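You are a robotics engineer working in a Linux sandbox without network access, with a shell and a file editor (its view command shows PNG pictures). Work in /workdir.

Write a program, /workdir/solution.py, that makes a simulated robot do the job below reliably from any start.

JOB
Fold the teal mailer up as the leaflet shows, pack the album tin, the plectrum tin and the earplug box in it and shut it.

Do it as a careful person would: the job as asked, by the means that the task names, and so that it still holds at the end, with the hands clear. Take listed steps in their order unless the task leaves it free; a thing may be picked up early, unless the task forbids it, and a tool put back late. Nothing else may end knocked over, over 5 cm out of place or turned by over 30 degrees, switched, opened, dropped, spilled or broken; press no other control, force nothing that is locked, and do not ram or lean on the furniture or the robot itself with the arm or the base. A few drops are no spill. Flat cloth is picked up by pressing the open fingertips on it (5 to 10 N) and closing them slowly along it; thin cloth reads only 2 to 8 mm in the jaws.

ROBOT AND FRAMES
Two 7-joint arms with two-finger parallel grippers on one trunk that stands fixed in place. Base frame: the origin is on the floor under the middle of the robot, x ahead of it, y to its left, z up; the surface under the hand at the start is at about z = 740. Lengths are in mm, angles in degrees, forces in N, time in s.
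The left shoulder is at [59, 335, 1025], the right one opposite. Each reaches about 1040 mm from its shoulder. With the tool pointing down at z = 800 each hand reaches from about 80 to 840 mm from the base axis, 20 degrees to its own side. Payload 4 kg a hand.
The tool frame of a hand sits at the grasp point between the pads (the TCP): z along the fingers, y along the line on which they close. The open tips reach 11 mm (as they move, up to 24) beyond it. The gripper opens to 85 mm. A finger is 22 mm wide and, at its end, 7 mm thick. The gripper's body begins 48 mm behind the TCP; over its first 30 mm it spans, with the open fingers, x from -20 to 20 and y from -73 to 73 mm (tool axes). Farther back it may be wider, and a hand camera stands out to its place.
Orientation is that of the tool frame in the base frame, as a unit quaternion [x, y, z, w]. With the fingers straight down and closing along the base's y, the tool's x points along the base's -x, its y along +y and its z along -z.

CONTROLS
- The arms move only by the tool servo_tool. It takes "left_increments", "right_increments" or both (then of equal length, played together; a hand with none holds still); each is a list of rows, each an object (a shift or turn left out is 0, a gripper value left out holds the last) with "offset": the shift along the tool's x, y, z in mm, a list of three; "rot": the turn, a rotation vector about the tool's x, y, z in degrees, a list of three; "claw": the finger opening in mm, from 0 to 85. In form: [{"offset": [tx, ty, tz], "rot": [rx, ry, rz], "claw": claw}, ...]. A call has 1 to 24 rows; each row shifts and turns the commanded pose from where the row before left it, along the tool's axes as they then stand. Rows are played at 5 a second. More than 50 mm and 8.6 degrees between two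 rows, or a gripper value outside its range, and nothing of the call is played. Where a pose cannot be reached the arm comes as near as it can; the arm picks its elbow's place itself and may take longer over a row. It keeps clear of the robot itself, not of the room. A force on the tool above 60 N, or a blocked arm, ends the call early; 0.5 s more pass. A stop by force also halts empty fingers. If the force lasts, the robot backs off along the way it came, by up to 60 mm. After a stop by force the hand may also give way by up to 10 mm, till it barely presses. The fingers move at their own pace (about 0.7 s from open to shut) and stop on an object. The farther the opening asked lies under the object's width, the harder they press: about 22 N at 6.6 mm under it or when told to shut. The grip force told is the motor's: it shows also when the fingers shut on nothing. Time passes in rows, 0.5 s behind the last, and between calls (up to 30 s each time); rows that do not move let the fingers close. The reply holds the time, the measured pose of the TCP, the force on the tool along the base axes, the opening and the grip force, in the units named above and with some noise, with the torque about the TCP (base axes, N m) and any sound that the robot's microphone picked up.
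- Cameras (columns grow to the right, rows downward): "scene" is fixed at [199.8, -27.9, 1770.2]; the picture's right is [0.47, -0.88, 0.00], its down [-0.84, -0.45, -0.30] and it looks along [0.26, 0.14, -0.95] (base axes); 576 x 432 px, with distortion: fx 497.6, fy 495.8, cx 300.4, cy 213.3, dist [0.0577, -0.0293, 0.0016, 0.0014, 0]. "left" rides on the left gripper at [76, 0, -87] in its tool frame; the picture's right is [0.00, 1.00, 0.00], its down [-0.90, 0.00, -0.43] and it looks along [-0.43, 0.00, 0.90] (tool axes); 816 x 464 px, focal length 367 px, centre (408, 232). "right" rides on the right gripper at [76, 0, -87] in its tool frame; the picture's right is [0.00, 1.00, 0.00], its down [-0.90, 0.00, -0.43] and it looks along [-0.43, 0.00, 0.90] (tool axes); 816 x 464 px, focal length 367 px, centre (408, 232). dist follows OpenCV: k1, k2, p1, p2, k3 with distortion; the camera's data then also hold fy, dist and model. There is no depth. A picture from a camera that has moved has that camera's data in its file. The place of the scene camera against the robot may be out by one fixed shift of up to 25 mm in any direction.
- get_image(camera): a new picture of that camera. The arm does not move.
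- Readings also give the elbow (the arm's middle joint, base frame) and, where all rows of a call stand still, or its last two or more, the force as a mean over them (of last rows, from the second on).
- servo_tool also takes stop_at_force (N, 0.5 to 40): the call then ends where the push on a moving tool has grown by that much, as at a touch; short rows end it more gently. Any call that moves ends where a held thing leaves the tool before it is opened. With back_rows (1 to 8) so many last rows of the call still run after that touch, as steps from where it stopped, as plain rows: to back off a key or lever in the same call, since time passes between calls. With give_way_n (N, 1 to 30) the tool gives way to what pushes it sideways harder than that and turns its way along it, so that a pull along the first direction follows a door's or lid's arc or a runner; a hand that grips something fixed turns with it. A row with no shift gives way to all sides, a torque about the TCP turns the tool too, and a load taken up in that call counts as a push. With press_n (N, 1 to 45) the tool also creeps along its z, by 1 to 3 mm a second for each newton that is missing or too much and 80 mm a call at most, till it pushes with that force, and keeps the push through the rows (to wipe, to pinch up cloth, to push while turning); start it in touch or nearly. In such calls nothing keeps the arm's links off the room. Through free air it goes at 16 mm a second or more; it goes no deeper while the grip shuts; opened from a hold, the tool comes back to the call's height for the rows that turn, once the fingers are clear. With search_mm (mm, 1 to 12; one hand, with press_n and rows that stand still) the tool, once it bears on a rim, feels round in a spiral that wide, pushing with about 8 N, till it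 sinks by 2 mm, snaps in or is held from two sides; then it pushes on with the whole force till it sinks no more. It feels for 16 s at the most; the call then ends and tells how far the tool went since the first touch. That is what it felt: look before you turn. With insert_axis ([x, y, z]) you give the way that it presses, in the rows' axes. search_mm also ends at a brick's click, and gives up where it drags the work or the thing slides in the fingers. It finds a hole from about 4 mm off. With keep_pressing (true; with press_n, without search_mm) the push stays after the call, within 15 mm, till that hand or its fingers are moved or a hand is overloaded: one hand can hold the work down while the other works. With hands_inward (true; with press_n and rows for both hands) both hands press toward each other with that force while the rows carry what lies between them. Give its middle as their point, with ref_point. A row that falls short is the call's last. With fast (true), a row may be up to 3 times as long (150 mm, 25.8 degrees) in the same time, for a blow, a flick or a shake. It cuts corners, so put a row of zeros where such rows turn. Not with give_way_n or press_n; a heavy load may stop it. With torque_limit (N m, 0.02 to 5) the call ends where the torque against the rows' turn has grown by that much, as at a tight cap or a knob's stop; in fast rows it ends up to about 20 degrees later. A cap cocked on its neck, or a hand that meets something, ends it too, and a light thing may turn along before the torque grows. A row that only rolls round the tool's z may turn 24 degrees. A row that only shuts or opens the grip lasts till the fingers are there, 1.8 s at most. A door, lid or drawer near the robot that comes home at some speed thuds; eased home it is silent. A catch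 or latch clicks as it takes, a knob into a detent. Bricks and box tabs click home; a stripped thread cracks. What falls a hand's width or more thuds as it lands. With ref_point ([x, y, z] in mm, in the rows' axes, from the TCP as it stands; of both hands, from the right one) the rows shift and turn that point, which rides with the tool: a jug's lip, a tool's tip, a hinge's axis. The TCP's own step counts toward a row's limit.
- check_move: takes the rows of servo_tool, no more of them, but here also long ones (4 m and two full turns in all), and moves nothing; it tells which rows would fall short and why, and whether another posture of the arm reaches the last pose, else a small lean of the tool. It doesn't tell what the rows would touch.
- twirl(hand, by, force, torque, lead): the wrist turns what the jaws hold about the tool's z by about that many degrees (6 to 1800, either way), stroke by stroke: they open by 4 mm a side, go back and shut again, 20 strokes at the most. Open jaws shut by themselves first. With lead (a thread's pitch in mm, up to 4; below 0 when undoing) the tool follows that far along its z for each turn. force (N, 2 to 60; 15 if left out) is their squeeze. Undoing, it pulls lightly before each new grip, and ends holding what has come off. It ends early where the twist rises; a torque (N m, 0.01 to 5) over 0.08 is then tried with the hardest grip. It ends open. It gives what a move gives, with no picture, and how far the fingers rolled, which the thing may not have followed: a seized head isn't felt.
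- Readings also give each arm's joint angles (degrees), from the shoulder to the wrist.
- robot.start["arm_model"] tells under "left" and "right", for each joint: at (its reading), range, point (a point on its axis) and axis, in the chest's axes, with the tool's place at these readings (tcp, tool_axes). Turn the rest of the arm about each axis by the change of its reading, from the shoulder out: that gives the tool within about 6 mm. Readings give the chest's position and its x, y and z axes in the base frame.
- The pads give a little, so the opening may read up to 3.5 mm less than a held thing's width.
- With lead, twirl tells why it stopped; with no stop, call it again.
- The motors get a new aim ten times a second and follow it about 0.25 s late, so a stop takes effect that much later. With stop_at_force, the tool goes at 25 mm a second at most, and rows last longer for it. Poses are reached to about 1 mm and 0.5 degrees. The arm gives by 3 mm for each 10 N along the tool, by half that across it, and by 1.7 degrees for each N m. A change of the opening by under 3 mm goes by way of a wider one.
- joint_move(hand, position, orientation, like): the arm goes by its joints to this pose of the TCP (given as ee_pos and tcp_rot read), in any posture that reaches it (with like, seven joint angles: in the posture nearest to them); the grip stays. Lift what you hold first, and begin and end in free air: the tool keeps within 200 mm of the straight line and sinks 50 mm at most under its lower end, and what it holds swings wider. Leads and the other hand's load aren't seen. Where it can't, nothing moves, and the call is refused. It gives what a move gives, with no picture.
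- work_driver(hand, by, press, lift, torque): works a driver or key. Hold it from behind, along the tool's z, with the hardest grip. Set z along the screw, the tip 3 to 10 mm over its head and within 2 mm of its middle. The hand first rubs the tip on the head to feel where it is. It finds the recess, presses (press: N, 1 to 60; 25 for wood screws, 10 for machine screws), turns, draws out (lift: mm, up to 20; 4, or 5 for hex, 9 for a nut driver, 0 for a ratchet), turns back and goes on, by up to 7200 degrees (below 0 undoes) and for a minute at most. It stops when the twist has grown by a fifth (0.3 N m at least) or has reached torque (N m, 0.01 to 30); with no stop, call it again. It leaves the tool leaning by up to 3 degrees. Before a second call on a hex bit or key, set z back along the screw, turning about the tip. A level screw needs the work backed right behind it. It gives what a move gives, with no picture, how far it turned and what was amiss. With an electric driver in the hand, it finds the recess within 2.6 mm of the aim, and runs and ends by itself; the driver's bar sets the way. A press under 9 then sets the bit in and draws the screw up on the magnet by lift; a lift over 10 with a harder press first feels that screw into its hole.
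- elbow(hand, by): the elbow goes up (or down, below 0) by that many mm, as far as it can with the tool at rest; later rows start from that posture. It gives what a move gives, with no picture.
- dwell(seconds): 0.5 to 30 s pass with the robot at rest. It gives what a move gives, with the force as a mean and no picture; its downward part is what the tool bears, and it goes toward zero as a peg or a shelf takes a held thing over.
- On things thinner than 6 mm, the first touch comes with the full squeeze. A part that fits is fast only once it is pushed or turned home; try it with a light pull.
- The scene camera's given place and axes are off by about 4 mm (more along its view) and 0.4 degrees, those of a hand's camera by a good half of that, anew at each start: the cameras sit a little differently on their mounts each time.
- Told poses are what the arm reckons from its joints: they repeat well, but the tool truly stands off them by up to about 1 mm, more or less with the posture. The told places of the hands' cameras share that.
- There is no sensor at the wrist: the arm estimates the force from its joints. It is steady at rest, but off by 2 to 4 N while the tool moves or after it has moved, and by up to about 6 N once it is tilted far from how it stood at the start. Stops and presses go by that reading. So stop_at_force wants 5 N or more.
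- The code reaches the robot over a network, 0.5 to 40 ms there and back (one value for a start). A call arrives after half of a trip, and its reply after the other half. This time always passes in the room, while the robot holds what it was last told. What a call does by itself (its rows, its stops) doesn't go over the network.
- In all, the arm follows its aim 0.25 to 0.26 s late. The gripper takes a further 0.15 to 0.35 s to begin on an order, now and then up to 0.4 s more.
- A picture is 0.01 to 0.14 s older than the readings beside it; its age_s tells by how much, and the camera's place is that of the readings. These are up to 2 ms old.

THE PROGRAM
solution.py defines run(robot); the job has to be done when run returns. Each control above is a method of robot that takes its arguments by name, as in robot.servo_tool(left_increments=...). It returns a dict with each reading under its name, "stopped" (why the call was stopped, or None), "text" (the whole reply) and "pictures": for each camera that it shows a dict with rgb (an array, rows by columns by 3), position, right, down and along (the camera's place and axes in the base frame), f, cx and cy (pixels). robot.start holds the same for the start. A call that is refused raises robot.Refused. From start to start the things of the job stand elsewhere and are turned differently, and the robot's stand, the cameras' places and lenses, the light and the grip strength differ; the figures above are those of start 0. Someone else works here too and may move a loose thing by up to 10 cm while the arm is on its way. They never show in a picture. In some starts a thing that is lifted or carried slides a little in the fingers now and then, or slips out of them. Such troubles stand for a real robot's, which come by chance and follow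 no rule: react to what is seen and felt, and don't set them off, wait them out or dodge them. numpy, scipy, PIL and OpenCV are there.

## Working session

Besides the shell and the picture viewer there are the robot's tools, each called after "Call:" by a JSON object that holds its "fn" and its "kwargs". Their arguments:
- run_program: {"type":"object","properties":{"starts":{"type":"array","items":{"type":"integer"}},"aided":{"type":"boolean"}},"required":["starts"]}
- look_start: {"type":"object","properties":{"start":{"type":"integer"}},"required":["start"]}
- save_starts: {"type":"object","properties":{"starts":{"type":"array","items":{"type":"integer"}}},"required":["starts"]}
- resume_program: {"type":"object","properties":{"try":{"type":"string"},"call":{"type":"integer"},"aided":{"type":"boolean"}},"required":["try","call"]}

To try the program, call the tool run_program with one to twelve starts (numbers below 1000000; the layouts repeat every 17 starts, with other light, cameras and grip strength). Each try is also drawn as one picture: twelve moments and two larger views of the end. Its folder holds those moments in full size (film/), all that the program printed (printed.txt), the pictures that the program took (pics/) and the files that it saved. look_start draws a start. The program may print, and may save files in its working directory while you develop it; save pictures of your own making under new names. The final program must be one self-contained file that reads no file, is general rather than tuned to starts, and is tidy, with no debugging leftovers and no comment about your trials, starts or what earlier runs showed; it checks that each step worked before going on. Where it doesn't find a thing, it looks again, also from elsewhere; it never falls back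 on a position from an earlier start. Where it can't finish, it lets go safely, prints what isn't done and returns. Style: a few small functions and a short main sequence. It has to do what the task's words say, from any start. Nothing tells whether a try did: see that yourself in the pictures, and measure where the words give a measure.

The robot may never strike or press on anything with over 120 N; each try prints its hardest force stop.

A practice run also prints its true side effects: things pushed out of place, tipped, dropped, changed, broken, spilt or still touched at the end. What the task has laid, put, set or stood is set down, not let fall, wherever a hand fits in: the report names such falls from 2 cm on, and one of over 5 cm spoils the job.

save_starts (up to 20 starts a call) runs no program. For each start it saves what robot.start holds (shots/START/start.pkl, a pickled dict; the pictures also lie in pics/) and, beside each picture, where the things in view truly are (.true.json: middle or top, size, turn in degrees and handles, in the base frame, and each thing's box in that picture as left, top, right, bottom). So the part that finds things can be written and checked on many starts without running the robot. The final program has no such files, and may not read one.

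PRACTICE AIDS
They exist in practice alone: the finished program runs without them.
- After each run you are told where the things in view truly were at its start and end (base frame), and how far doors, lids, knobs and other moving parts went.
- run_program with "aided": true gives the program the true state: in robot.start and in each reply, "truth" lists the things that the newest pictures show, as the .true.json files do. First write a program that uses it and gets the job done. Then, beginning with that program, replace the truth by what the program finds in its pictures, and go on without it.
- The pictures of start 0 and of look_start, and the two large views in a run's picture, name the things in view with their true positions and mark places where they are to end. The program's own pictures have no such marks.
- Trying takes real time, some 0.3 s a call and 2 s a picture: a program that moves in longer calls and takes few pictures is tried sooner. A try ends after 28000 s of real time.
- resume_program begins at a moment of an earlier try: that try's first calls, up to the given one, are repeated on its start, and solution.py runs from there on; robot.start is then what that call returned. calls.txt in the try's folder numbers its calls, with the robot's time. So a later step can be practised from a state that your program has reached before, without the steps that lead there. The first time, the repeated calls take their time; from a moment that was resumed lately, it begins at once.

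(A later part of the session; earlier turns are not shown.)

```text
truly, at the end (base frame, mm): teal mailer middle [542.0, 6.0, 741.0], turned -89.0 degrees; album tin middle [549.0, 6.0, 751.0], turned 0.0 degrees; earplug box middle [545.0, 8.0, 783.0], turned -179.0 degrees; teal mailer right wall top middle [543.0, -74.0, 812.0], turned to 93.5 degrees (shut 90.0, open 0.0); teal mailer right outer wall middle [543.0, -77.0, 777.0], turned to 89.6 degrees (shut 90.0, open 0.0); teal mailer right front ear middle [511.0, -75.0, 777.0], turned to 89.5 degrees (shut 90.0, open 0.0); teal mailer right inner wall middle [543.0, -70.0, 777.0], turned to 85.9 degrees (shut 90.0, open 0.0); teal mailer right lid wing middle [546.0, -64.0, 784.0], turned to 94.1 degrees (shut 90.0, open 0.0); teal mailer left wall top middle [541.0, 86.0, 812.0], turned to 92.7 degrees (shut 90.0, open 0.0); teal mailer left lid wing middle [544.0, 77.0, 784.0], turned to 93.1 degrees (shut 90.0, open 0.0); teal mailer left outer wall middle [541.0, 90.0, 777.0], turned to 89.6 degrees (shut 90.0, open 0.0); teal mailer left inner wall middle [541.0, 82.0, 777.0], turned to 86.7 degrees (shut 90.0, open 0.0); teal mailer left front ear middle [508.0, 86.0, 777.0], turned to 89.5 degrees (shut 90.0, open 0.0); teal mailer lid middle [543.0, 6.0, 810.0], turned to 92.1 degrees (shut 90.0, open 0.0); teal mailer tuck flap middle [491.0, 5.0, 776.0], turned to 87.4 degrees (shut 90.0, open 0.0); teal mailer front wall middle [485.0, 5.0, 777.0], turned to 85.6 degrees (shut 90.0, open 0.0)
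truly, parts that move: teal mailer left front ear turns from 90 (shut) to 0 (open) degrees: -0 at the start, -27.7 to 153.6 on the way, 89.5 at the end; teal mailer right inner wall turns from 90 (shut) to 0 (open) degrees: 0 at the start, 0 to 108.6 on the way, 85.9 at the end; teal mailer right wall top turns from 90 (shut) to 0 (open) degrees: 0 at the start, -0.1 to 98.6 on the way, 93.5 at the end; teal mailer right outer wall turns from 90 (shut) to 0 (open) degrees: -0 at the start, -0.1 to 90.3 on the way, 89.6 at the end; teal mailer left inner wall turns from 90 (shut) to 0 (open) degrees: 0 at the start, 0 to 99.7 on the way, 86.7 at the end; teal mailer right front ear turns from 90 (shut) to 0 (open) degrees: -0 at the start, -27.7 to 147.1 on the way, 89.5 at the end; teal mailer left wall top turns from 90 (shut) to 0 (open) degrees: 0 at the start, -0.9 to 98.7 on the way, 92.7 at the end; teal mailer right back ear turns from 90 (shut) to 0 (open) degrees: 0 at the start, -27.8 to 151 on the way, 89.5 at the end
Could not fold the back wall up: the lid did not come up.
Could not fold the front wall up: the front wall does not stay up.
The mailer is folded, packed and shut.

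start 306: the program ran to its end; ended at 814 s after 348 calls; force stops 0; side effects: none; picture: runs/059_start306/film.png
truly, at the start (base frame, mm): teal mailer middle [502.0, -71.0, 741.0], turned -40.0 degrees; album tin middle [371.0, 342.0, 748.0], turned -149.0 degrees; teal mailer inside top [505.0, -68.0, 743.0], turned -40.0 degrees; plectrum tin middle [530.0, 225.0, 748.0], turned 132.0 degrees; earplug box middle [585.0, -318.0, 748.0], turned -102.0 degrees; teal mailer left back ear middle [480.0, 63.0, 741.0], turned to 0.0 degrees (shut 90.0, open 0.0); teal mailer left lid wing middle [541.0, 128.0, 741.0], turned to 0.0 degrees (shut 90.0, open 0.0); teal mailer left inner wall middle [352.0, 56.0, 741.0], turned to 0.0 degrees (shut 90.0, open 0.0); teal mailer front wall middle [445.0, -139.0, 741.0], turned to 0.0 degrees (shut 90.0, open 0.0); teal mailer left wall top middle [381.0, 31.0, 741.0], turned to 0.0 degrees (shut 90.0, open 0.0); teal mailer left outer wall middle [411.0, 6.0, 741.0], turned to -0.0 degrees (shut 90.0, open 0.0); teal mailer left front ear middle [366.0, -71.0, 741.0], turned to -0.0 degrees (shut 90.0, open 0.0); teal mailer right front ear middle [525.0, -205.0, 741.0], turned to -0.0 degrees (shut 90.0, open 0.0); teal mailer back wall middle [560.0, -3.0, 741.0], turned to -0.0 degrees (shut 90.0, open 0.0); teal mailer lid middle [617.0, 65.0, 741.0], turned to -0.0 degrees (shut 90.0, open 0.0); teal mailer right outer wall middle [593.0, -148.0, 741.0], turned to -0.0 degrees (shut 90.0, open 0.0)
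truly, at the end (base frame, mm): teal mailer right wall top middle [481.0, -76.0, 812.0], turned to 93.1 degrees (shut 90.0, open 0.0); teal mailer right outer wall middle [481.0, -79.0, 777.0], turned to 89.6 degrees (shut 90.0, open 0.0); teal mailer right inner wall middle [481.0, -72.0, 777.0], turned to 86.3 degrees (shut 90.0, open 0.0); teal mailer left wall top middle [484.0, 85.0, 812.0], turned to 92.8 degrees (shut 90.0, open 0.0); teal mailer right lid wing middle [484.0, -66.0, 784.0], turned to 93.9 degrees (shut 90.0, open 0.0); teal mailer left lid wing middle [487.0, 75.0, 784.0], turned to 93.8 degrees (shut 90.0, open 0.0); teal mailer left outer wall middle [484.0, 88.0, 777.0], turned to 89.6 degrees (shut 90.0, open 0.0); teal mailer left inner wall middle [484.0, 81.0, 777.0], turned to 86.6 degrees (shut 90.0, open 0.0); teal mailer lid middle [484.0, 5.0, 810.0], turned to 92.6 degrees (shut 90.0, open 0.0); key switch middle [487.0, -495.0, 754.0], turned -90.0 degrees; key switch middle [437.0, -495.0, 754.0], turned -90.0 degrees; teal mailer back wall middle [536.0, 4.0, 777.0], turned to 89.9 degrees (shut 90.0, open 0.0); teal mailer front wall middle [429.0, 6.0, 777.0], turned to 90.5 degrees (shut 90.0, open 0.0); key switch middle [487.0, -525.0, 754.0], turned -90.0 degrees; key switch middle [437.0, -525.0, 754.0], turned -90.0 degrees; switch holder middle [462.0, -540.0, 746.0], turned -90.0 degrees
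truly, parts that move: teal mailer left back ear turns from 90 (shut) to 0 (open) degrees: 0 at the start, -33.5 to 151.7 on the way, 89.5 at the end; teal mailer left lid wing turns from 90 (shut) to 0 (open) degrees: 0 at the start, 0 to 161.5 on the way, 93.8 at the end; teal mailer left inner wall turns from 90 (shut) to 0 (open) degrees: 0 at the start, 0 to 107.8 on the way, 86.6 at the end; teal mailer front wall turns from 90 (shut) to 0 (open) degrees: 0 at the start, 0 to 151.7 on the way, 90.5 at the end; teal mailer left wall top turns from 90 (shut) to 0 (open) degrees: 0 at the start, -1 to 99.1 on the way, 92.8 at the end; teal mailer left outer wall turns from 90 (shut) to 0 (open) degrees: -0 at the start, -1.8 to 90.3 on the way, 89.6 at the end; teal mailer left front ear turns from 90 (shut) to 0 (open) degrees: -0 at the start, -39.2 to 152 on the way, 89.5 at the end; teal mailer right front ear turns from 90 (shut) to 0 (open) degrees: -0 at the start, -39.2 to 147 on the way, 89.5 at the end
Could not fold the back wall up: the lid did not come up.
Could not shut the lid: the lid does not stay shut.
The mailer is folded, packed and shut.

start 307: the program ran to its end; ended at 766 s after 332 calls; force stops 0; side effects: none; picture: runs/059_start307/film.png
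truly, at the start (base frame, mm): teal mailer middle [429.0, -82.0, 741.0], turned -85.0 degrees; album tin middle [444.0, 276.0, 748.0], turned -146.0 degrees; teal mailer inside top [433.0, -81.0, 743.0], turned -85.0 degrees; plectrum tin middle [640.0, 144.0, 748.0], turned -165.0 degrees; earplug box middle [663.0, -289.0, 748.0], turned 156.0 degrees; teal mailer right inner wall middle [446.0, -277.0, 741.0], turned to 0.0 degrees (shut 90.0, open 0.0); teal mailer right wall top middle [443.0, -239.0, 741.0], turned to 0.0 degrees (shut 90.0, open 0.0); teal mailer right back ear middle [526.0, -178.0, 741.0], turned to 0.0 degrees (shut 90.0, open 0.0); teal mailer right outer wall middle [440.0, -200.0, 741.0], turned to -0.0 degrees (shut 90.0, open 0.0); teal mailer right lid wing middle [614.0, -165.0, 741.0], turned to 0.0 degrees (shut 90.0, open 0.0); teal mailer right front ear middle [351.0, -193.0, 741.0], turned to -0.0 degrees (shut 90.0, open 0.0); teal mailer back wall middle [519.0, -74.0, 741.0], turned to -0.0 degrees (shut 90.0, open 0.0); teal mailer left inner wall middle [413.0, 114.0, 741.0], turned to 0.0 degrees (shut 90.0, open 0.0); teal mailer left wall top middle [416.0, 76.0, 741.0], turned to 0.0 degrees (shut 90.0, open 0.0); teal mailer left outer wall middle [419.0, 37.0, 741.0], turned to -0.0 degrees (shut 90.0, open 0.0); teal mailer lid middle [606.0, -67.0, 741.0], turned to -0.0 degrees (shut 90.0, open 0.0)
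truly, at the end (base frame, mm): teal mailer middle [461.0, -12.0, 741.0], turned -87.0 degrees; album tin middle [464.0, -10.0, 751.0], turned -178.0 degrees; earplug box middle [466.0, -12.0, 783.0], turned -177.0 degrees; teal mailer right wall top middle [464.0, -92.0, 812.0], turned to 90.7 degrees (shut 90.0, open 0.0); teal mailer right outer wall middle [465.0, -95.0, 777.0], turned to 89.6 degrees (shut 90.0, open 0.0); teal mailer right front ear middle [432.0, -94.0, 777.0], turned to 89.5 degrees (shut 90.0, open 0.0); teal mailer left wall top middle [457.0, 68.0, 812.0], turned to 91.9 degrees (shut 90.0, open 0.0); teal mailer right inner wall middle [464.0, -88.0, 777.0], turned to 88.7 degrees (shut 90.0, open 0.0); teal mailer right lid wing middle [466.0, -84.0, 784.0], turned to 90.0 degrees (shut 90.0, open 0.0); teal mailer left lid wing middle [459.0, 58.0, 784.0], turned to 93.4 degrees (shut 90.0, open 0.0); teal mailer left outer wall middle [457.0, 71.0, 777.0], turned to 89.6 degrees (shut 90.0, open 0.0); teal mailer left inner wall middle [457.0, 64.0, 777.0], turned to 87.6 degrees (shut 90.0, open 0.0); teal mailer left front ear middle [425.0, 67.0, 777.0], turned to 89.5 degrees (shut 90.0, open 0.0); teal mailer lid middle [461.0, -12.0, 810.0], turned to 91.4 degrees (shut 90.0, open 0.0); teal mailer back wall middle [514.0, -10.0, 777.0], turned to 91.1 degrees (shut 90.0, open 0.0); teal mailer tuck flap middle [409.0, -14.0, 776.0], turned to 88.2 degrees (shut 90.0, open 0.0)
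truly, parts that move: teal mailer right inner wall turns from 90 (shut) to 0 (open) degrees: 0 at the start, 0 to 109.5 on the way, 88.7 at the end; teal mailer right wall top turns from 90 (shut) to 0 (open) degrees: 0 at the start, -0.1 to 99.3 on the way, 90.7 at the end; teal mailer right back ear turns from 90 (shut) to 0 (open) degrees: 0 at the start, -25.3 to 151.8 on the way, 89.5 at the end; teal mailer right outer wall turns from 90 (shut) to 0 (open) degrees: -0 at the start, -0 to 90.4 on the way, 89.6 at the end; teal mailer right lid wing turns from 90 (shut) to 0 (open) degrees: 0 at the start, -1.4 to 159.1 on the way, 90 at the end; teal mailer right front ear turns from 90 (shut) to 0 (open) degrees: -0 at the start, -40.5 to 146.4 on the way, 89.5 at the end; teal mailer back wall turns from 90 (shut) to 0 (open) degrees: -0 at the start, -0 to 91.1 on the way, 91.1 at the end; teal mailer left inner wall turns from 90 (shut) to 0 (open) degrees: 0 at the start, 0 to 109.1 on the way, 87.6 at the end
Could not fold the left side: a pose was out of reach.
Could not fold the left side: a pose was out of reach.
The mailer is folded, packed and shut.

start 308: the program ran to its end; ended at 651 s after 287 calls; force stops 0; side effects: none; picture: runs/059_start308/film.png
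truly, at the start (base frame, mm): teal mailer middle [406.0, 10.0, 741.0], turned -111.0 degrees; album tin middle [388.0, 336.0, 748.0], turned -154.0 degrees; teal mailer inside top [409.0, 9.0, 743.0], turned -111.0 degrees; plectrum tin middle [542.0, 280.0, 748.0], turned -9.0 degrees; earplug box middle [522.0, -356.0, 748.0], turned -160.0 degrees; teal mailer left inner wall middle [476.0, 193.0, 741.0], turned to 0.0 degrees (shut 90.0, open 0.0); teal mailer left wall top middle [462.0, 158.0, 741.0], turned to 0.0 degrees (shut 90.0, open 0.0); teal mailer left outer wall middle [448.0, 121.0, 741.0], turned to -0.0 degrees (shut 90.0, open 0.0); teal mailer left back ear middle [525.0, 76.0, 741.0], turned to 0.0 degrees (shut 90.0, open 0.0); teal mailer right back ear middle [450.0, -118.0, 741.0], turned to 0.0 degrees (shut 90.0, open 0.0); teal mailer left front ear middle [361.0, 139.0, 741.0], turned to -0.0 degrees (shut 90.0, open 0.0); teal mailer right wall top middle [349.0, -137.0, 741.0], turned to 0.0 degrees (shut 90.0, open 0.0); teal mailer right outer wall middle [363.0, -101.0, 741.0], turned to -0.0 degrees (shut 90.0, open 0.0); teal mailer right inner wall middle [335.0, -172.0, 741.0], turned to 0.0 degrees (shut 90.0, open 0.0); teal mailer right lid wing middle [535.0, -145.0, 741.0], turned to 0.0 degrees (shut 90.0, open 0.0); teal mailer back wall middle [489.0, -22.0, 741.0], turned to -0.0 degrees (shut 90.0, open 0.0)
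truly, at the end (base frame, mm): teal mailer middle [490.0, 4.0, 741.0], turned -88.0 degrees; album tin middle [493.0, 4.0, 751.0], turned -178.0 degrees; earplug box middle [494.0, 4.0, 783.0], turned -178.0 degrees; teal mailer right wall top middle [492.0, -76.0, 813.0], turned to 90.1 degrees (shut 90.0, open 0.0); teal mailer right outer wall middle [492.0, -79.0, 777.0], turned to 89.6 degrees (shut 90.0, open 0.0); teal mailer right front ear middle [462.0, -77.0, 776.0], turned to 89.5 degrees (shut 90.0, open 0.0); teal mailer right inner wall middle [492.0, -72.0, 778.0], turned to 89.3 degrees (shut 90.0, open 0.0); teal mailer right lid wing middle [494.0, -67.0, 784.0], turned to 91.2 degrees (shut 90.0, open 0.0); teal mailer left wall top middle [487.0, 84.0, 812.0], turned to 92.0 degrees (shut 90.0, open 0.0); teal mailer left lid wing middle [490.0, 75.0, 784.0], turned to 92.6 degrees (shut 90.0, open 0.0); teal mailer left outer wall middle [487.0, 88.0, 777.0], turned to 89.6 degrees (shut 90.0, open 0.0); teal mailer left inner wall middle [488.0, 80.0, 777.0], turned to 87.4 degrees (shut 90.0, open 0.0); teal mailer lid middle [490.0, 4.0, 810.0], turned to 91.4 degrees (shut 90.0, open 0.0); key switch middle [487.0, -495.0, 754.0], turned -90.0 degrees; key switch middle [437.0, -495.0, 754.0], turned -90.0 degrees; teal mailer tuck flap middle [438.0, 3.0, 776.0], turned to 88.2 degrees (shut 90.0, open 0.0)
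truly, parts that move: teal mailer left inner wall turns from 90 (shut) to 0 (open) degrees: 0 at the start, 0 to 109.4 on the way, 87.4 at the end; teal mailer left wall top turns from 90 (shut) to 0 (open) degrees: 0 at the start, -1 to 98.5 on the way, 92 at the end; teal mailer left outer wall turns from 90 (shut) to 0 (open) degrees: -0 at the start, -1.1 to 90.3 on the way, 89.6 at the end; teal mailer left back ear turns from 90 (shut) to 0 (open) degrees: 0 at the start, -27.8 to 155.7 on the way, 89.5 at the end; teal mailer right back ear turns from 90 (shut) to 0 (open) degrees: 0 at the start, -27.8 to 150.7 on the way, 89.5 at the end; teal mailer left front ear turns from 90 (shut) to 0 (open) degrees: -0 at the start, -33.1 to 146.7 on the way, 89.5 at the end; teal mailer right wall top turns from 90 (shut) to 0 (open) degrees: 0 at the start, -0.1 to 96 on the way, 90.1 at the end; teal mailer right outer wall turns from 90 (shut) to 0 (open) degrees: -0 at the start, -0 to 90.3 on the way, 89.6 at the end
The mailer is folded, packed and shut.

start 309: the program ran to its end; ended at 675 s after 296 calls; force stops 0; side effects: none; picture: runs/059_start309/film.png
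truly, at the start (base frame, mm): teal mailer middle [430.0, 30.0, 741.0], turned -63.0 degrees; album tin middle [358.0, 331.0, 748.0], turned -90.0 degrees; teal mailer inside top [434.0, 32.0, 743.0], turned -63.0 degrees; plectrum tin middle [478.0, 287.0, 748.0], turned 80.0 degrees; earplug box middle [456.0, -297.0, 748.0], turned -91.0 degrees; teal mailer right front ear middle [400.0, -103.0, 741.0], turned to -0.0 degrees (shut 90.0, open 0.0); teal mailer right wall top middle [503.0, -110.0, 741.0], turned to 0.0 degrees (shut 90.0, open 0.0); teal mailer right outer wall middle [485.0, -76.0, 741.0], turned to -0.0 degrees (shut 90.0, open 0.0); teal mailer right inner wall middle [520.0, -144.0, 741.0], turned to 0.0 degrees (shut 90.0, open 0.0); teal mailer left lid wing middle [542.0, 198.0, 741.0], turned to 0.0 degrees (shut 90.0, open 0.0); teal mailer left back ear middle [461.0, 163.0, 741.0], turned to 0.0 degrees (shut 90.0, open 0.0); teal mailer front wall middle [351.0, -11.0, 741.0], turned to 0.0 degrees (shut 90.0, open 0.0); teal mailer left inner wall middle [340.0, 204.0, 741.0], turned to 0.0 degrees (shut 90.0, open 0.0); teal mailer right back ear middle [556.0, -22.0, 741.0], turned to 0.0 degrees (shut 90.0, open 0.0); teal mailer left wall top middle [358.0, 170.0, 741.0], turned to 0.0 degrees (shut 90.0, open 0.0); teal mailer left outer wall middle [376.0, 136.0, 741.0], turned to -0.0 degrees (shut 90.0, open 0.0)
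truly, at the end (base frame, mm): teal mailer middle [480.0, 4.0, 741.0], turned -88.0 degrees; album tin middle [486.0, 4.0, 751.0], turned -178.0 degrees; earplug box middle [480.0, 5.0, 783.0], turned 2.0 degrees; teal mailer right wall top middle [483.0, -76.0, 812.0], turned to 92.8 degrees (shut 90.0, open 0.0); teal mailer right outer wall middle [483.0, -79.0, 777.0], turned to 89.6 degrees (shut 90.0, open 0.0); teal mailer right front ear middle [451.0, -77.0, 777.0], turned to 89.5 degrees (shut 90.0, open 0.0); teal mailer right inner wall middle [483.0, -72.0, 777.0], turned to 86.6 degrees (shut 90.0, open 0.0); teal mailer left wall top middle [477.0, 84.0, 812.0], turned to 92.6 degrees (shut 90.0, open 0.0); teal mailer right lid wing middle [485.0, -66.0, 784.0], turned to 93.1 degrees (shut 90.0, open 0.0); teal mailer left lid wing middle [479.0, 75.0, 784.0], turned to 93.3 degrees (shut 90.0, open 0.0); teal mailer left outer wall middle [477.0, 88.0, 777.0], turned to 89.6 degrees (shut 90.0, open 0.0); teal mailer left inner wall middle [477.0, 80.0, 777.0], turned to 86.8 degrees (shut 90.0, open 0.0); teal mailer left front ear middle [445.0, 83.0, 777.0], turned to 89.5 degrees (shut 90.0, open 0.0); teal mailer lid middle [480.0, 4.0, 810.0], turned to 91.2 degrees (shut 90.0, open 0.0); key switch middle [437.0, -495.0, 754.0], turned -90.0 degrees; teal mailer tuck flap middle [429.0, 2.0, 776.0], turned to 88.3 degrees (shut 90.0, open 0.0)
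truly, parts that move: teal mailer right front ear turns from 90 (shut) to 0 (open) degrees: -0 at the start, -34.1 to 147.3 on the way, 89.5 at the end; teal mailer right wall top turns from 90 (shut) to 0 (open) degrees: 0 at the start, -0.1 to 99.3 on the way, 92.8 at the end; teal mailer right outer wall turns from 90 (shut) to 0 (open) degrees: -0 at the start, -0.5 to 90.4 on the way, 89.6 at the end; teal mailer right inner wall turns from 90 (shut) to 0 (open) degrees: 0 at the start, 0 to 107.4 on the way, 86.6 at the end; teal mailer left lid wing turns from 90 (shut) to 0 (open) degrees: 0 at the start, 0 to 161.4 on the way, 93.3 at the end; teal mailer left back ear turns from 90 (shut) to 0 (open) degrees: 0 at the start, -33 to 152.6 on the way, 89.5 at the end; teal mailer front wall turns from 90 (shut) to 0 (open) degrees: 0 at the start, 0 to 150.3 on the way, 86 at the end; teal mailer left inner wall turns from 90 (shut) to 0 (open) degrees: 0 at the start, 0 to 108.5 on the way, 86.8 at the end
The mailer is folded, packed and shut.

start 310: the program ran to its end; ended at 662 s after 300 calls; force stops 0; side effects: none; picture: runs/059_start310/film.png
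truly, at the start (base frame, mm): teal mailer middle [527.0, -48.0, 741.0], turned -81.0 degrees; album tin middle [505.0, 252.0, 748.0], turned -147.0 degrees; teal mailer inside top [531.0, -48.0, 743.0], turned -81.0 degrees; plectrum tin middle [605.0, 205.0, 748.0], turned 96.0 degrees; earplug box middle [572.0, -366.0, 748.0], turned -163.0 degrees; teal mailer left inner wall middle [495.0, 145.0, 741.0], turned to 0.0 degrees (shut 90.0, open 0.0); teal mailer left wall top middle [501.0, 107.0, 741.0], turned to 0.0 degrees (shut 90.0, open 0.0); teal mailer right outer wall middle [546.0, -166.0, 741.0], turned to -0.0 degrees (shut 90.0, open 0.0); teal mailer left outer wall middle [508.0, 69.0, 741.0], turned to -0.0 degrees (shut 90.0, open 0.0); teal mailer right wall top middle [552.0, -204.0, 741.0], turned to 0.0 degrees (shut 90.0, open 0.0); teal mailer right front ear middle [457.0, -165.0, 741.0], turned to -0.0 degrees (shut 90.0, open 0.0); teal mailer right inner wall middle [559.0, -242.0, 741.0], turned to 0.0 degrees (shut 90.0, open 0.0); teal mailer left back ear middle [597.0, 68.0, 741.0], turned to 0.0 degrees (shut 90.0, open 0.0); teal mailer right back ear middle [631.0, -137.0, 741.0], turned to 0.0 degrees (shut 90.0, open 0.0); teal mailer left front ear middle [423.0, 40.0, 741.0], turned to -0.0 degrees (shut 90.0, open 0.0); teal mailer front wall middle [439.0, -63.0, 741.0], turned to 0.0 degrees (shut 90.0, open 0.0)
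truly, at the end (base frame, mm): teal mailer middle [538.0, 5.0, 741.0], turned -89.0 degrees; album tin middle [541.0, 6.0, 751.0], turned -179.0 degrees; earplug box middle [540.0, 5.0, 783.0], turned -179.0 degrees; teal mailer right wall top middle [539.0, -75.0, 813.0], turned to 89.1 degrees (shut 90.0, open 0.0); teal mailer right outer wall middle [539.0, -78.0, 777.0], turned to 89.6 degrees (shut 90.0, open 0.0); teal mailer right front ear middle [509.0, -75.0, 776.0], turned to 89.5 degrees (shut 90.0, open 0.0); teal mailer right inner wall middle [539.0, -71.0, 778.0], turned to 90.3 degrees (shut 90.0, open 0.0); teal mailer left wall top middle [538.0, 85.0, 812.0], turned to 92.5 degrees (shut 90.0, open 0.0); teal mailer right lid wing middle [541.0, -65.0, 784.0], turned to 93.3 degrees (shut 90.0, open 0.0); teal mailer left lid wing middle [540.0, 76.0, 784.0], turned to 93.1 degrees (shut 90.0, open 0.0); teal mailer left outer wall middle [538.0, 89.0, 777.0], turned to 89.6 degrees (shut 90.0, open 0.0); teal mailer left inner wall middle [538.0, 82.0, 777.0], turned to 86.9 degrees (shut 90.0, open 0.0); teal mailer lid middle [539.0, 5.0, 810.0], turned to 91.4 degrees (shut 90.0, open 0.0); teal mailer back wall middle [592.0, 6.0, 777.0], turned to 91.1 degrees (shut 90.0, open 0.0); teal mailer tuck flap middle [487.0, 5.0, 776.0], turned to 88.2 degrees (shut 90.0, open 0.0); teal mailer front wall middle [484.0, 5.0, 777.0], turned to 89.2 degrees (shut 90.0, open 0.0)
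truly, parts that move: teal mailer left inner wall turns from 90 (shut) to 0 (open) degrees: 0 at the start, 0 to 109.8 on the way, 86.9 at the end; teal mailer left wall top turns from 90 (shut) to 0 (open) degrees: 0 at the start, -0.9 to 98.9 on the way, 92.5 at the end; teal mailer right outer wall turns from 90 (shut) to 0 (open) degrees: -0 at the start, -0 to 90.3 on the way, 89.6 at the end; teal mailer left outer wall turns from 90 (shut) to 0 (open) degrees: -0 at the start, -1.1 to 90.3 on the way, 89.6 at the end; teal mailer right wall top turns from 90 (shut) to 0 (open) degrees: 0 at the start, 0 to 93.3 on the way, 89.1 at the end; teal mailer right front ear turns from 90 (shut) to 0 (open) degrees: -0 at the start, -26 to 144.8 on the way, 89.5 at the end; teal mailer right inner wall turns from 90 (shut) to 0 (open) degrees: 0 at the start, 0 to 109.9 on the way, 90.3 at the end; teal mailer left back ear turns from 90 (shut) to 0 (open) degrees: 0 at the start, -32.4 to 151.3 on the way, 89.5 at the end
The mailer is folded, packed and shut.

start 311: the program ran to its end; ended at 741 s after 321 calls; force stops 0; side effects: none; picture: runs/059_start311/film.png
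truly, at the start (base frame, mm): teal mailer middle [606.0, 44.0, 741.0], turned 84.0 degrees; album tin middle [472.0, 372.0, 748.0], turned -73.0 degrees; teal mailer inside top [602.0, 45.0, 743.0], turned 84.0 degrees; plectrum tin middle [631.0, 377.0, 748.0], turned 129.0 degrees; earplug box middle [405.0, -175.0, 748.0], turned -42.0 degrees; teal mailer left back ear middle [509.0, -51.0, 741.0], turned to 0.0 degrees (shut 90.0, open 0.0); teal mailer left outer wall middle [595.0, -74.0, 741.0], turned to -0.0 degrees (shut 90.0, open 0.0); teal mailer left wall top middle [591.0, -113.0, 741.0], turned to 0.0 degrees (shut 90.0, open 0.0); teal mailer left inner wall middle [587.0, -151.0, 741.0], turned to 0.0 degrees (shut 90.0, open 0.0); teal mailer left lid wing middle [421.0, -36.0, 741.0], turned to 0.0 degrees (shut 90.0, open 0.0); teal mailer back wall middle [517.0, 53.0, 741.0], turned to -0.0 degrees (shut 90.0, open 0.0); teal mailer left front ear middle [684.0, -68.0, 741.0], turned to -0.0 degrees (shut 90.0, open 0.0); teal mailer lid middle [430.0, 62.0, 741.0], turned to -0.0 degrees (shut 90.0, open 0.0); teal mailer right inner wall middle [625.0, 240.0, 741.0], turned to 0.0 degrees (shut 90.0, open 0.0); teal mailer front wall middle [695.0, 36.0, 741.0], turned to 0.0 degrees (shut 90.0, open 0.0); teal mailer right wall top middle [622.0, 202.0, 741.0], turned to 0.0 degrees (shut 90.0, open 0.0)
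truly, at the end (base frame, mm): teal mailer middle [487.0, 100.0, 741.0], turned -91.0 degrees; album tin middle [489.0, 100.0, 751.0], turned 179.0 degrees; earplug box middle [490.0, 100.0, 783.0], turned -1.0 degrees; teal mailer right wall top middle [486.0, 20.0, 813.0], turned to 90.2 degrees (shut 90.0, open 0.0); teal mailer right outer wall middle [486.0, 16.0, 777.0], turned to 89.6 degrees (shut 90.0, open 0.0); teal mailer right inner wall middle [486.0, 24.0, 778.0], turned to 89.2 degrees (shut 90.0, open 0.0); teal mailer right front ear middle [456.0, 20.0, 776.0], turned to 89.5 degrees (shut 90.0, open 0.0); teal mailer left wall top middle [488.0, 180.0, 812.0], turned to 92.9 degrees (shut 90.0, open 0.0); teal mailer right lid wing middle [488.0, 29.0, 784.0], turned to 92.6 degrees (shut 90.0, open 0.0); teal mailer left lid wing middle [490.0, 171.0, 784.0], turned to 92.6 degrees (shut 90.0, open 0.0); teal mailer left outer wall middle [488.0, 183.0, 777.0], turned to 89.6 degrees (shut 90.0, open 0.0); teal mailer left inner wall middle [488.0, 176.0, 777.0], turned to 86.5 degrees (shut 90.0, open 0.0); teal mailer lid middle [488.0, 100.0, 810.0], turned to 92.0 degrees (shut 90.0, open 0.0); teal mailer back wall middle [541.0, 99.0, 777.0], turned to 90.5 degrees (shut 90.0, open 0.0); teal mailer tuck flap middle [436.0, 101.0, 776.0], turned to 87.6 degrees (shut 90.0, open 0.0); teal mailer front wall middle [433.0, 101.0, 777.0], turned to 89.8 degrees (shut 90.0, open 0.0)
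truly, parts that move: teal mailer left back ear turns from 90 (shut) to 0 (open) degrees: 0 at the start, -28.6 to 150.5 on the way, 89.5 at the end; teal mailer left outer wall turns from 90 (shut) to 0 (open) degrees: -0 at the start, -1.9 to 90.3 on the way, 89.6 at the end; teal mailer left wall top turns from 90 (shut) to 0 (open) degrees: 0 at the start, -0.9 to 99.1 on the way, 92.9 at the end; teal mailer left inner wall turns from 90 (shut) to 0 (open) degrees: 0 at the start, 0 to 109 on the way, 86.5 at the end; teal mailer left lid wing turns from 90 (shut) to 0 (open) degrees: 0 at the start, 0 to 160.7 on the way, 92.6 at the end; teal mailer back wall turns from 90 (shut) to 0 (open) degrees: -0 at the start, -0 to 90.5 on the way, 90.5 at the end; teal mailer left front ear turns from 90 (shut) to 0 (open) degrees: -0 at the start, -32 to 148.5 on the way, 89.5 at the end; teal mailer lid turns from 90 (shut) to 0 (open) degrees: -0 at the start, -54.4 to 92 on the way, 92 at the end
The mailer is folded, packed and shut.
```

View /workdir/runs/059_start306/film.png

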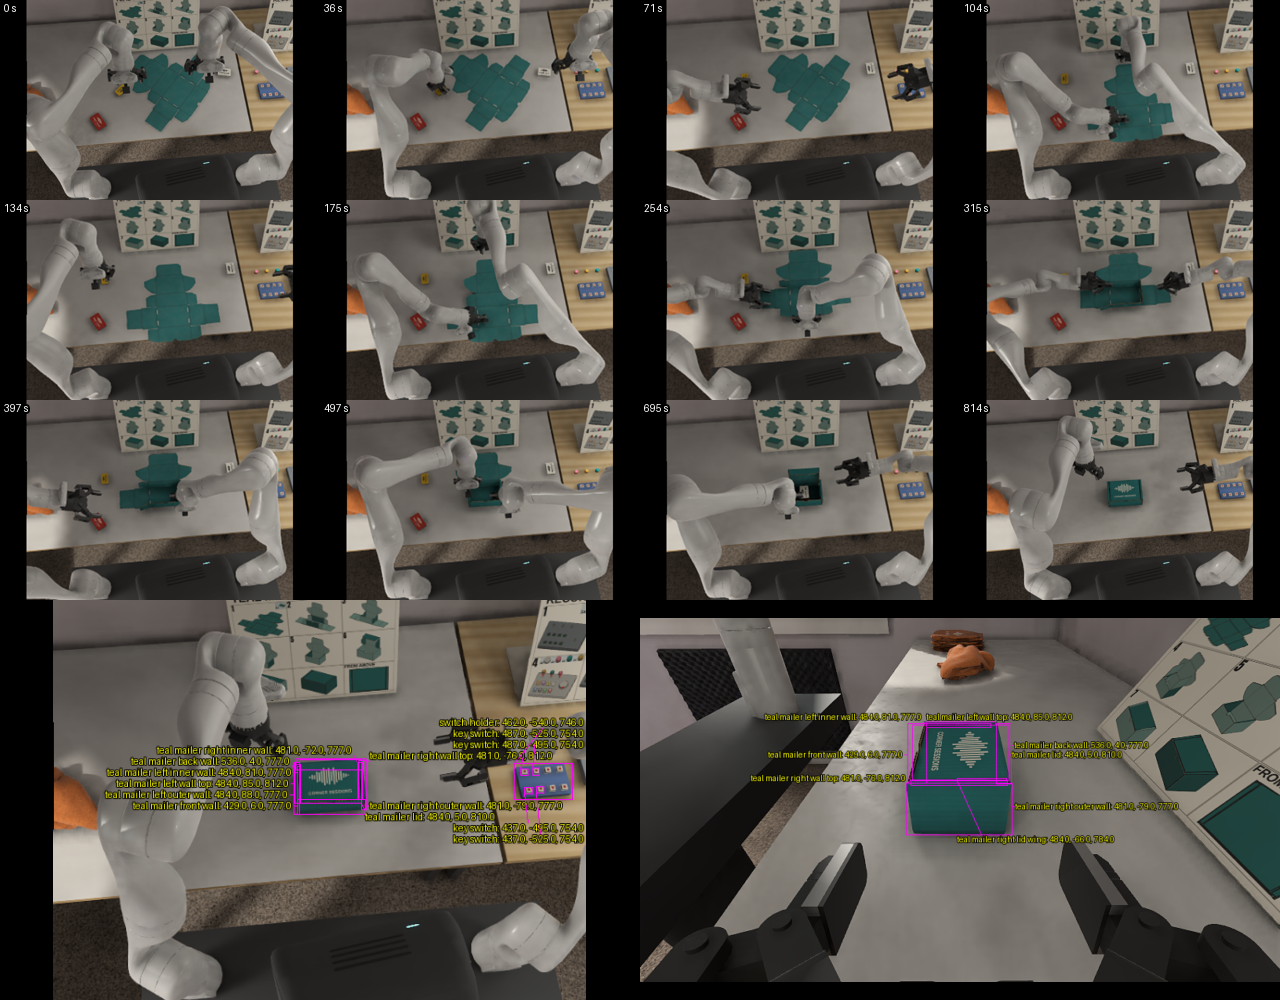

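```bash
cd /workdir && ls runs/059_start306 runs/059_start306/film && ls runs/059_start306/pics | grep png | tail -24 && tail -60 runs/059_start306/calls.txt | cut -c1-170; cat src/f_shut.py src/g_main.py
```

```text
runs/059_start306:
calls.txt
film
film.png
pics
printed.txt
solution.py

runs/059_start306/film:
00_0s.png
01_36s.png
02_71s.png
03_104s.png
04_134s.png
05_175s.png
06_254s.png
07_315s.png
08_397s.png
09_497s.png
10_695s.png
11_814s.png
312_right.png
317_right.png
319_left.png
320_right.png
323_left.png
325_left.png
331_left.png
333_left.png
340_left.png
341_right.png
343_right.png
345_right.png
352_left.png
353_right.png
355_left.png
357_left.png
370_right.png
372_right.png
378_left.png
379_right.png
382_left.png
384_left.png
394_right.png
396_right.png
289 645.3 s get_image
290 653.3 s servo_tool
291 657.8 s dwell
292 660.5 s servo_tool
293 663.3 s servo_tool
294 667.8 s servo_tool
295 667.8 s get_image
296 667.8 s get_image
297 676.4 s servo_tool
298 676.4 s get_image
299 678.4 s servo_tool
300 678.4 s get_image
301 684.9 s servo_tool
302 689.5 s dwell
303 692.2 s servo_tool
304 695.1 s servo_tool
305 699.6 s servo_tool
306 699.6 s get_image
307 699.6 s get_image
308 704.4 s servo_tool
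309 704.5 s get_image
310 706.4 s servo_tool
311 706.5 s get_image
312 713.2 s servo_tool
313 713.9 s servo_tool
314 715.8 s servo_tool
315 723.6 s servo_tool
316 725.3 s servo_tool
317 726.7 s servo_tool
318 735.2 s dwell
319 736.6 s servo_tool
320 741.7 s servo_tool
321 743.8 s servo_tool
322 746.0 s servo_tool
323 746.0 s get_image
324 748.0 s servo_tool
325 748.0 s get_image
326 756.1 s servo_tool
327 757.6 s servo_tool
328 766.3 s joint_move
329 769.2 s joint_move
330 772.8 s servo_tool
331 772.8 s get_image
332 772.8 s get_image
333 776.5 s servo_tool
334 776.5 s get_image
335 779.2 s servo_tool
336 779.2 s get_image
337 786.1 s servo_tool
338 786.9 s servo_tool
339 789.1 s servo_tool
340 792.3 s servo_tool
341 800.8 s dwell
342 802.2 s servo_tool
343 807.3 s servo_tool
344 809.6 s servo_tool
345 811.7 s servo_tool
346 811.8 s get_image
347 813.7 s servo_tool
348 813.7 s get_image


# ---------------------------------------------------------------- shutting

def lid_pose(lid, flap=0):
    """The poses of the lid and of its flap, the lid leaning forward from upright by so much."""
    poses = panel_poses(np.eye(4), {"back": 90, "lid": lid, "flap": flap})
    return poses["lid"], poses["flap"]


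def crease_flap(hand, frame, lid, flap):
    def on_flap(lid, flap, claw, x=38):
        return lid_pose(lid, flap)[1] @ tips((x, 269, CARD / 2), attitude(270, 90))[0] @ turn(Z, 180), claw

    hand.go(frame, [on_flap(lid, flap, 70, 150), on_flap(lid, flap, 70)] + [on_flap(lid, flap, 0)] * 4)
    hand.go(frame, [on_flap(8, flap, 0)] * 4 + [on_flap(-12, a, 0) for a in np.linspace(flap, 106, 14)])
    hand.rig.wait(2)
    hand.go(frame, [on_flap(-12, a, 0) for a in (95, 85, 75, 62)] + [on_flap(-12, 62, 50)] * 3 + [on_flap(-12, 62, 50, 170)])


def fold_wing(hand, frame, lid):
    """Push a wing round with one finger, then squeeze it against the lid with the other finger behind that."""
    def behind(angle, gap=0, out=0):
        c, s = np.cos(np.radians(angle)), np.sin(np.radians(angle))
        offset = gap + 1.3 + 3.5 * s + 8 * max(c, 0)
        claw = 70 if angle < 100 else 42 * s + np.interp(angle, (100, 140), (25, 3))
        T, _ = tips((42 * c + offset * s + out, offset * c - 42 * s, 36), attitude(180, 76), claw, y=-claw / 2)
        return shift(72.1, 54, 72.3) @ turn(X, lid) @ T, claw

    hand.go(frame, [behind(0, 20, 70), behind(0, 20)] + [behind(a) for a in (*np.linspace(0, 160, 17), 160)])
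    hand.rig.wait(4)
    hand.go(frame, [behind(a) for a in (145, 130, 115, 100, 90)] + [behind(90, 80)])


def prepare_lid(box, table):
    """Fold the tuck flap and then both wings, with the other hand holding the box."""
    for hand in box.rig.hands:
        wing = f"{hand.name} wing"
        if box[wing] > 87:
            continue
        hold_side(hand.other, box.frame)
        box.look(hand)
        if box["flap"] < 35 and box[wing] < 25:
            crease_flap(hand, box.frame, box.lid, box["flap"])
            box.look(hand, {"flap": 57, "lid": -12})
            check(box["flap"] > 35, "the tuck flap does not stay folded")
        fold_wing(hand, box.frame, box.lid)
        hand.other.draw_back()
        box.look(None, {wing: 93})
        check(box[wing] > 85, f"the {wing} does not stay folded")


def pin_ridge(hand, frame):
    hand.go(frame, [tips((x, -8, z), attitude(180, 84), 50, x=-11) for x, z in ((150, 110), (79.5, 88), (79.5, 76), (79.5, 63))])


def over_corner(lid, flap, on_flap, on_lid):
    """One fingertip on the outside of the flap and the other behind the lid, each so far from the crease between them."""
    lid_T, flap_T = lid_pose(lid, flap)
    front = apply(flap_T, (0, 229.5 + on_flap, 0))
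    _, back, up = apply(lid_T, (0, 229.5 - on_lid, 0)) - front
    claw = np.hypot(back, up)
    return tips(front, attitude(0, 0, -np.degrees(np.arctan2(up, back))), claw, y=claw / 2)


def on_lid(lid, lean=0):
    return tips(apply(lid_pose(lid)[0], (0, 229.5 - 48, 0)), attitude(0, 0, -lean), 76, y=-38)


def tuck_flap(box, hand):
    """Keep the flap bent under while the lid goes down, so that it passes inside the front wall. Tells whether it did."""
    def behind_flap(angle, lean, up=0):
        att = attitude(0, 0, -lean - max(box.lid, 0) / 2)
        return tips(apply(lid_pose(box.lid, angle)[1], (0, 229.5 + 44, 0)) + up * Z, att, 66, y=33)

    hand.go(box.frame, [behind_flap(box["flap"] - 15, 0, up) for up in (45, 0)])
    way = [behind_flap(angle, lean) for angle, lean in ((70, -4), (90, -8), (106, -12))]
    lids = (-20, 20, 40, 50, 60, 66, 72)
    stages = ((108, 44, 16), (112, 44, 22), (115, 44, 30), (116, 42, 35), (116, 38, 41), (115, 31, 45), (111, 22, 48))
    for lid in (box.lid, box.lid, *(lid for lid in (0, *lids[1:]) if lid > box.lid)):
        way.append(over_corner(lid, *(np.interp(lid, lids, values) for values in zip(*stages))))
    return not hand.go(box.frame, way + [on_lid(73, 4)] * 2, step=10, stop_at_force=18)


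def shut_lid(box, table):
    hand, holder = box.rig.left, box.rig.right
    pin_ridge(holder, box.frame)
    box.look(hand)
    hand.go(box.frame, [(shift(150, 0, 290) @ attitude(camera), 66) for camera in (120, 10)])
    if box.lid >= 70:
        hand.go(box.frame, [(shift(0, 0, 40) @ on_lid(70)[0], 76)])
    if box.lid >= 70 or tuck_flap(box, hand):
        hand.go(box.frame, [on_lid(lid) for lid in (82, 88, 97)], step=10, stop_at_force=18)
        box.rig.wait(8)
    box.rig.play({hand: [(shift(0, 0, z) @ hand.aim, 76) for z in (4, 10, 30)]}, step=15)
    hand.go(box.frame, [(shift(x, 0, 280) @ attitude(camera), 76) for x, camera in ((0, 0), (150, 120))])
    lift_off(holder)
    box.look(holder, {"lid": 91, "flap": 88}, {"lid": 70, "flap": 106}, {"lid": 28, "flap": 67})
    check(box.lid > 84 and box["flap"] > 80, "the lid does not stay shut")


# ---------------------------------------------------------------- the job

STEPS = [("fold the back wall up", raise_back),
         ("fold the front wall up", raise_front),
         ("fold the right side", fold_side, "right"),
         ("fold the left side", fold_side, "left"),
         *((f"pack the {name}", pack, name) for name in ITEMS),
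         ("fold the tuck flap and the wings", prepare_lid),
         ("shut the lid", shut_lid)]


def take_stock(box, table):
    """Look everything over, as at the start and after a step that went wrong."""
    box.rig.get_ready()
    if box.locked("left"):
        return box.look()
    table.survey()
    box.look()
    if box["back"] > 18:
        make_room(table, [box.frame])


def run(robot):
    rig = Rig(robot)
    box = Mailer(rig)
    table = Table(box)
    steps, failures = list(STEPS), 0
    while steps and failures < 7:
        what, step, *details = steps[0]
        try:
            if failures or table.front is None:
                take_stock(box, table)
            step(box, table, *details)
            steps, failures = steps[1:], 0
        except Failed as trouble:
            print(f"Could not {what}: {trouble}.")
            rig.let_go()
            failures += 1
    print("Not done: " + ", ".join(step[0] for step in steps) + "." if steps else "The mailer is folded, packed and shut.")
```

```bash
cd /workdir && python3 - <<'E'
from PIL import Image, ImageDraw
names=['352_left','353_right','355_left','357_left','370_right','372_right','378_left','379_right','382_left','384_left','394_right','396_right']
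W,H=544,309
M=Image.new('RGB',(W*3,H*4))
for i,n in enumerate(names):
    im=Image.open(f'runs/059_start306/pics/{n}.png').convert('RGB').resize((W,H))
    ImageDraw.Draw(im).text((4,4),n,fill='yellow')
    M.paste(im,(i%3*W,i//3*H))
M.save('/tmp/m306.png')
W,H=427,243
M=Image.new('RGB',(W*3,H*4))
for i,s in enumerate(range(300,312)):
    im=Image.open(f'runs/059_start{s}/film.png').convert('RGB').crop((640,618,1280,982)).resize((W,H))
    ImageDraw.Draw(im).text((4,4),str(s),fill='red')
    M.paste(im,(i%3*W,i//3*H))
M.save('/tmp/ends059.png')
E
```

```text
(no output)
```

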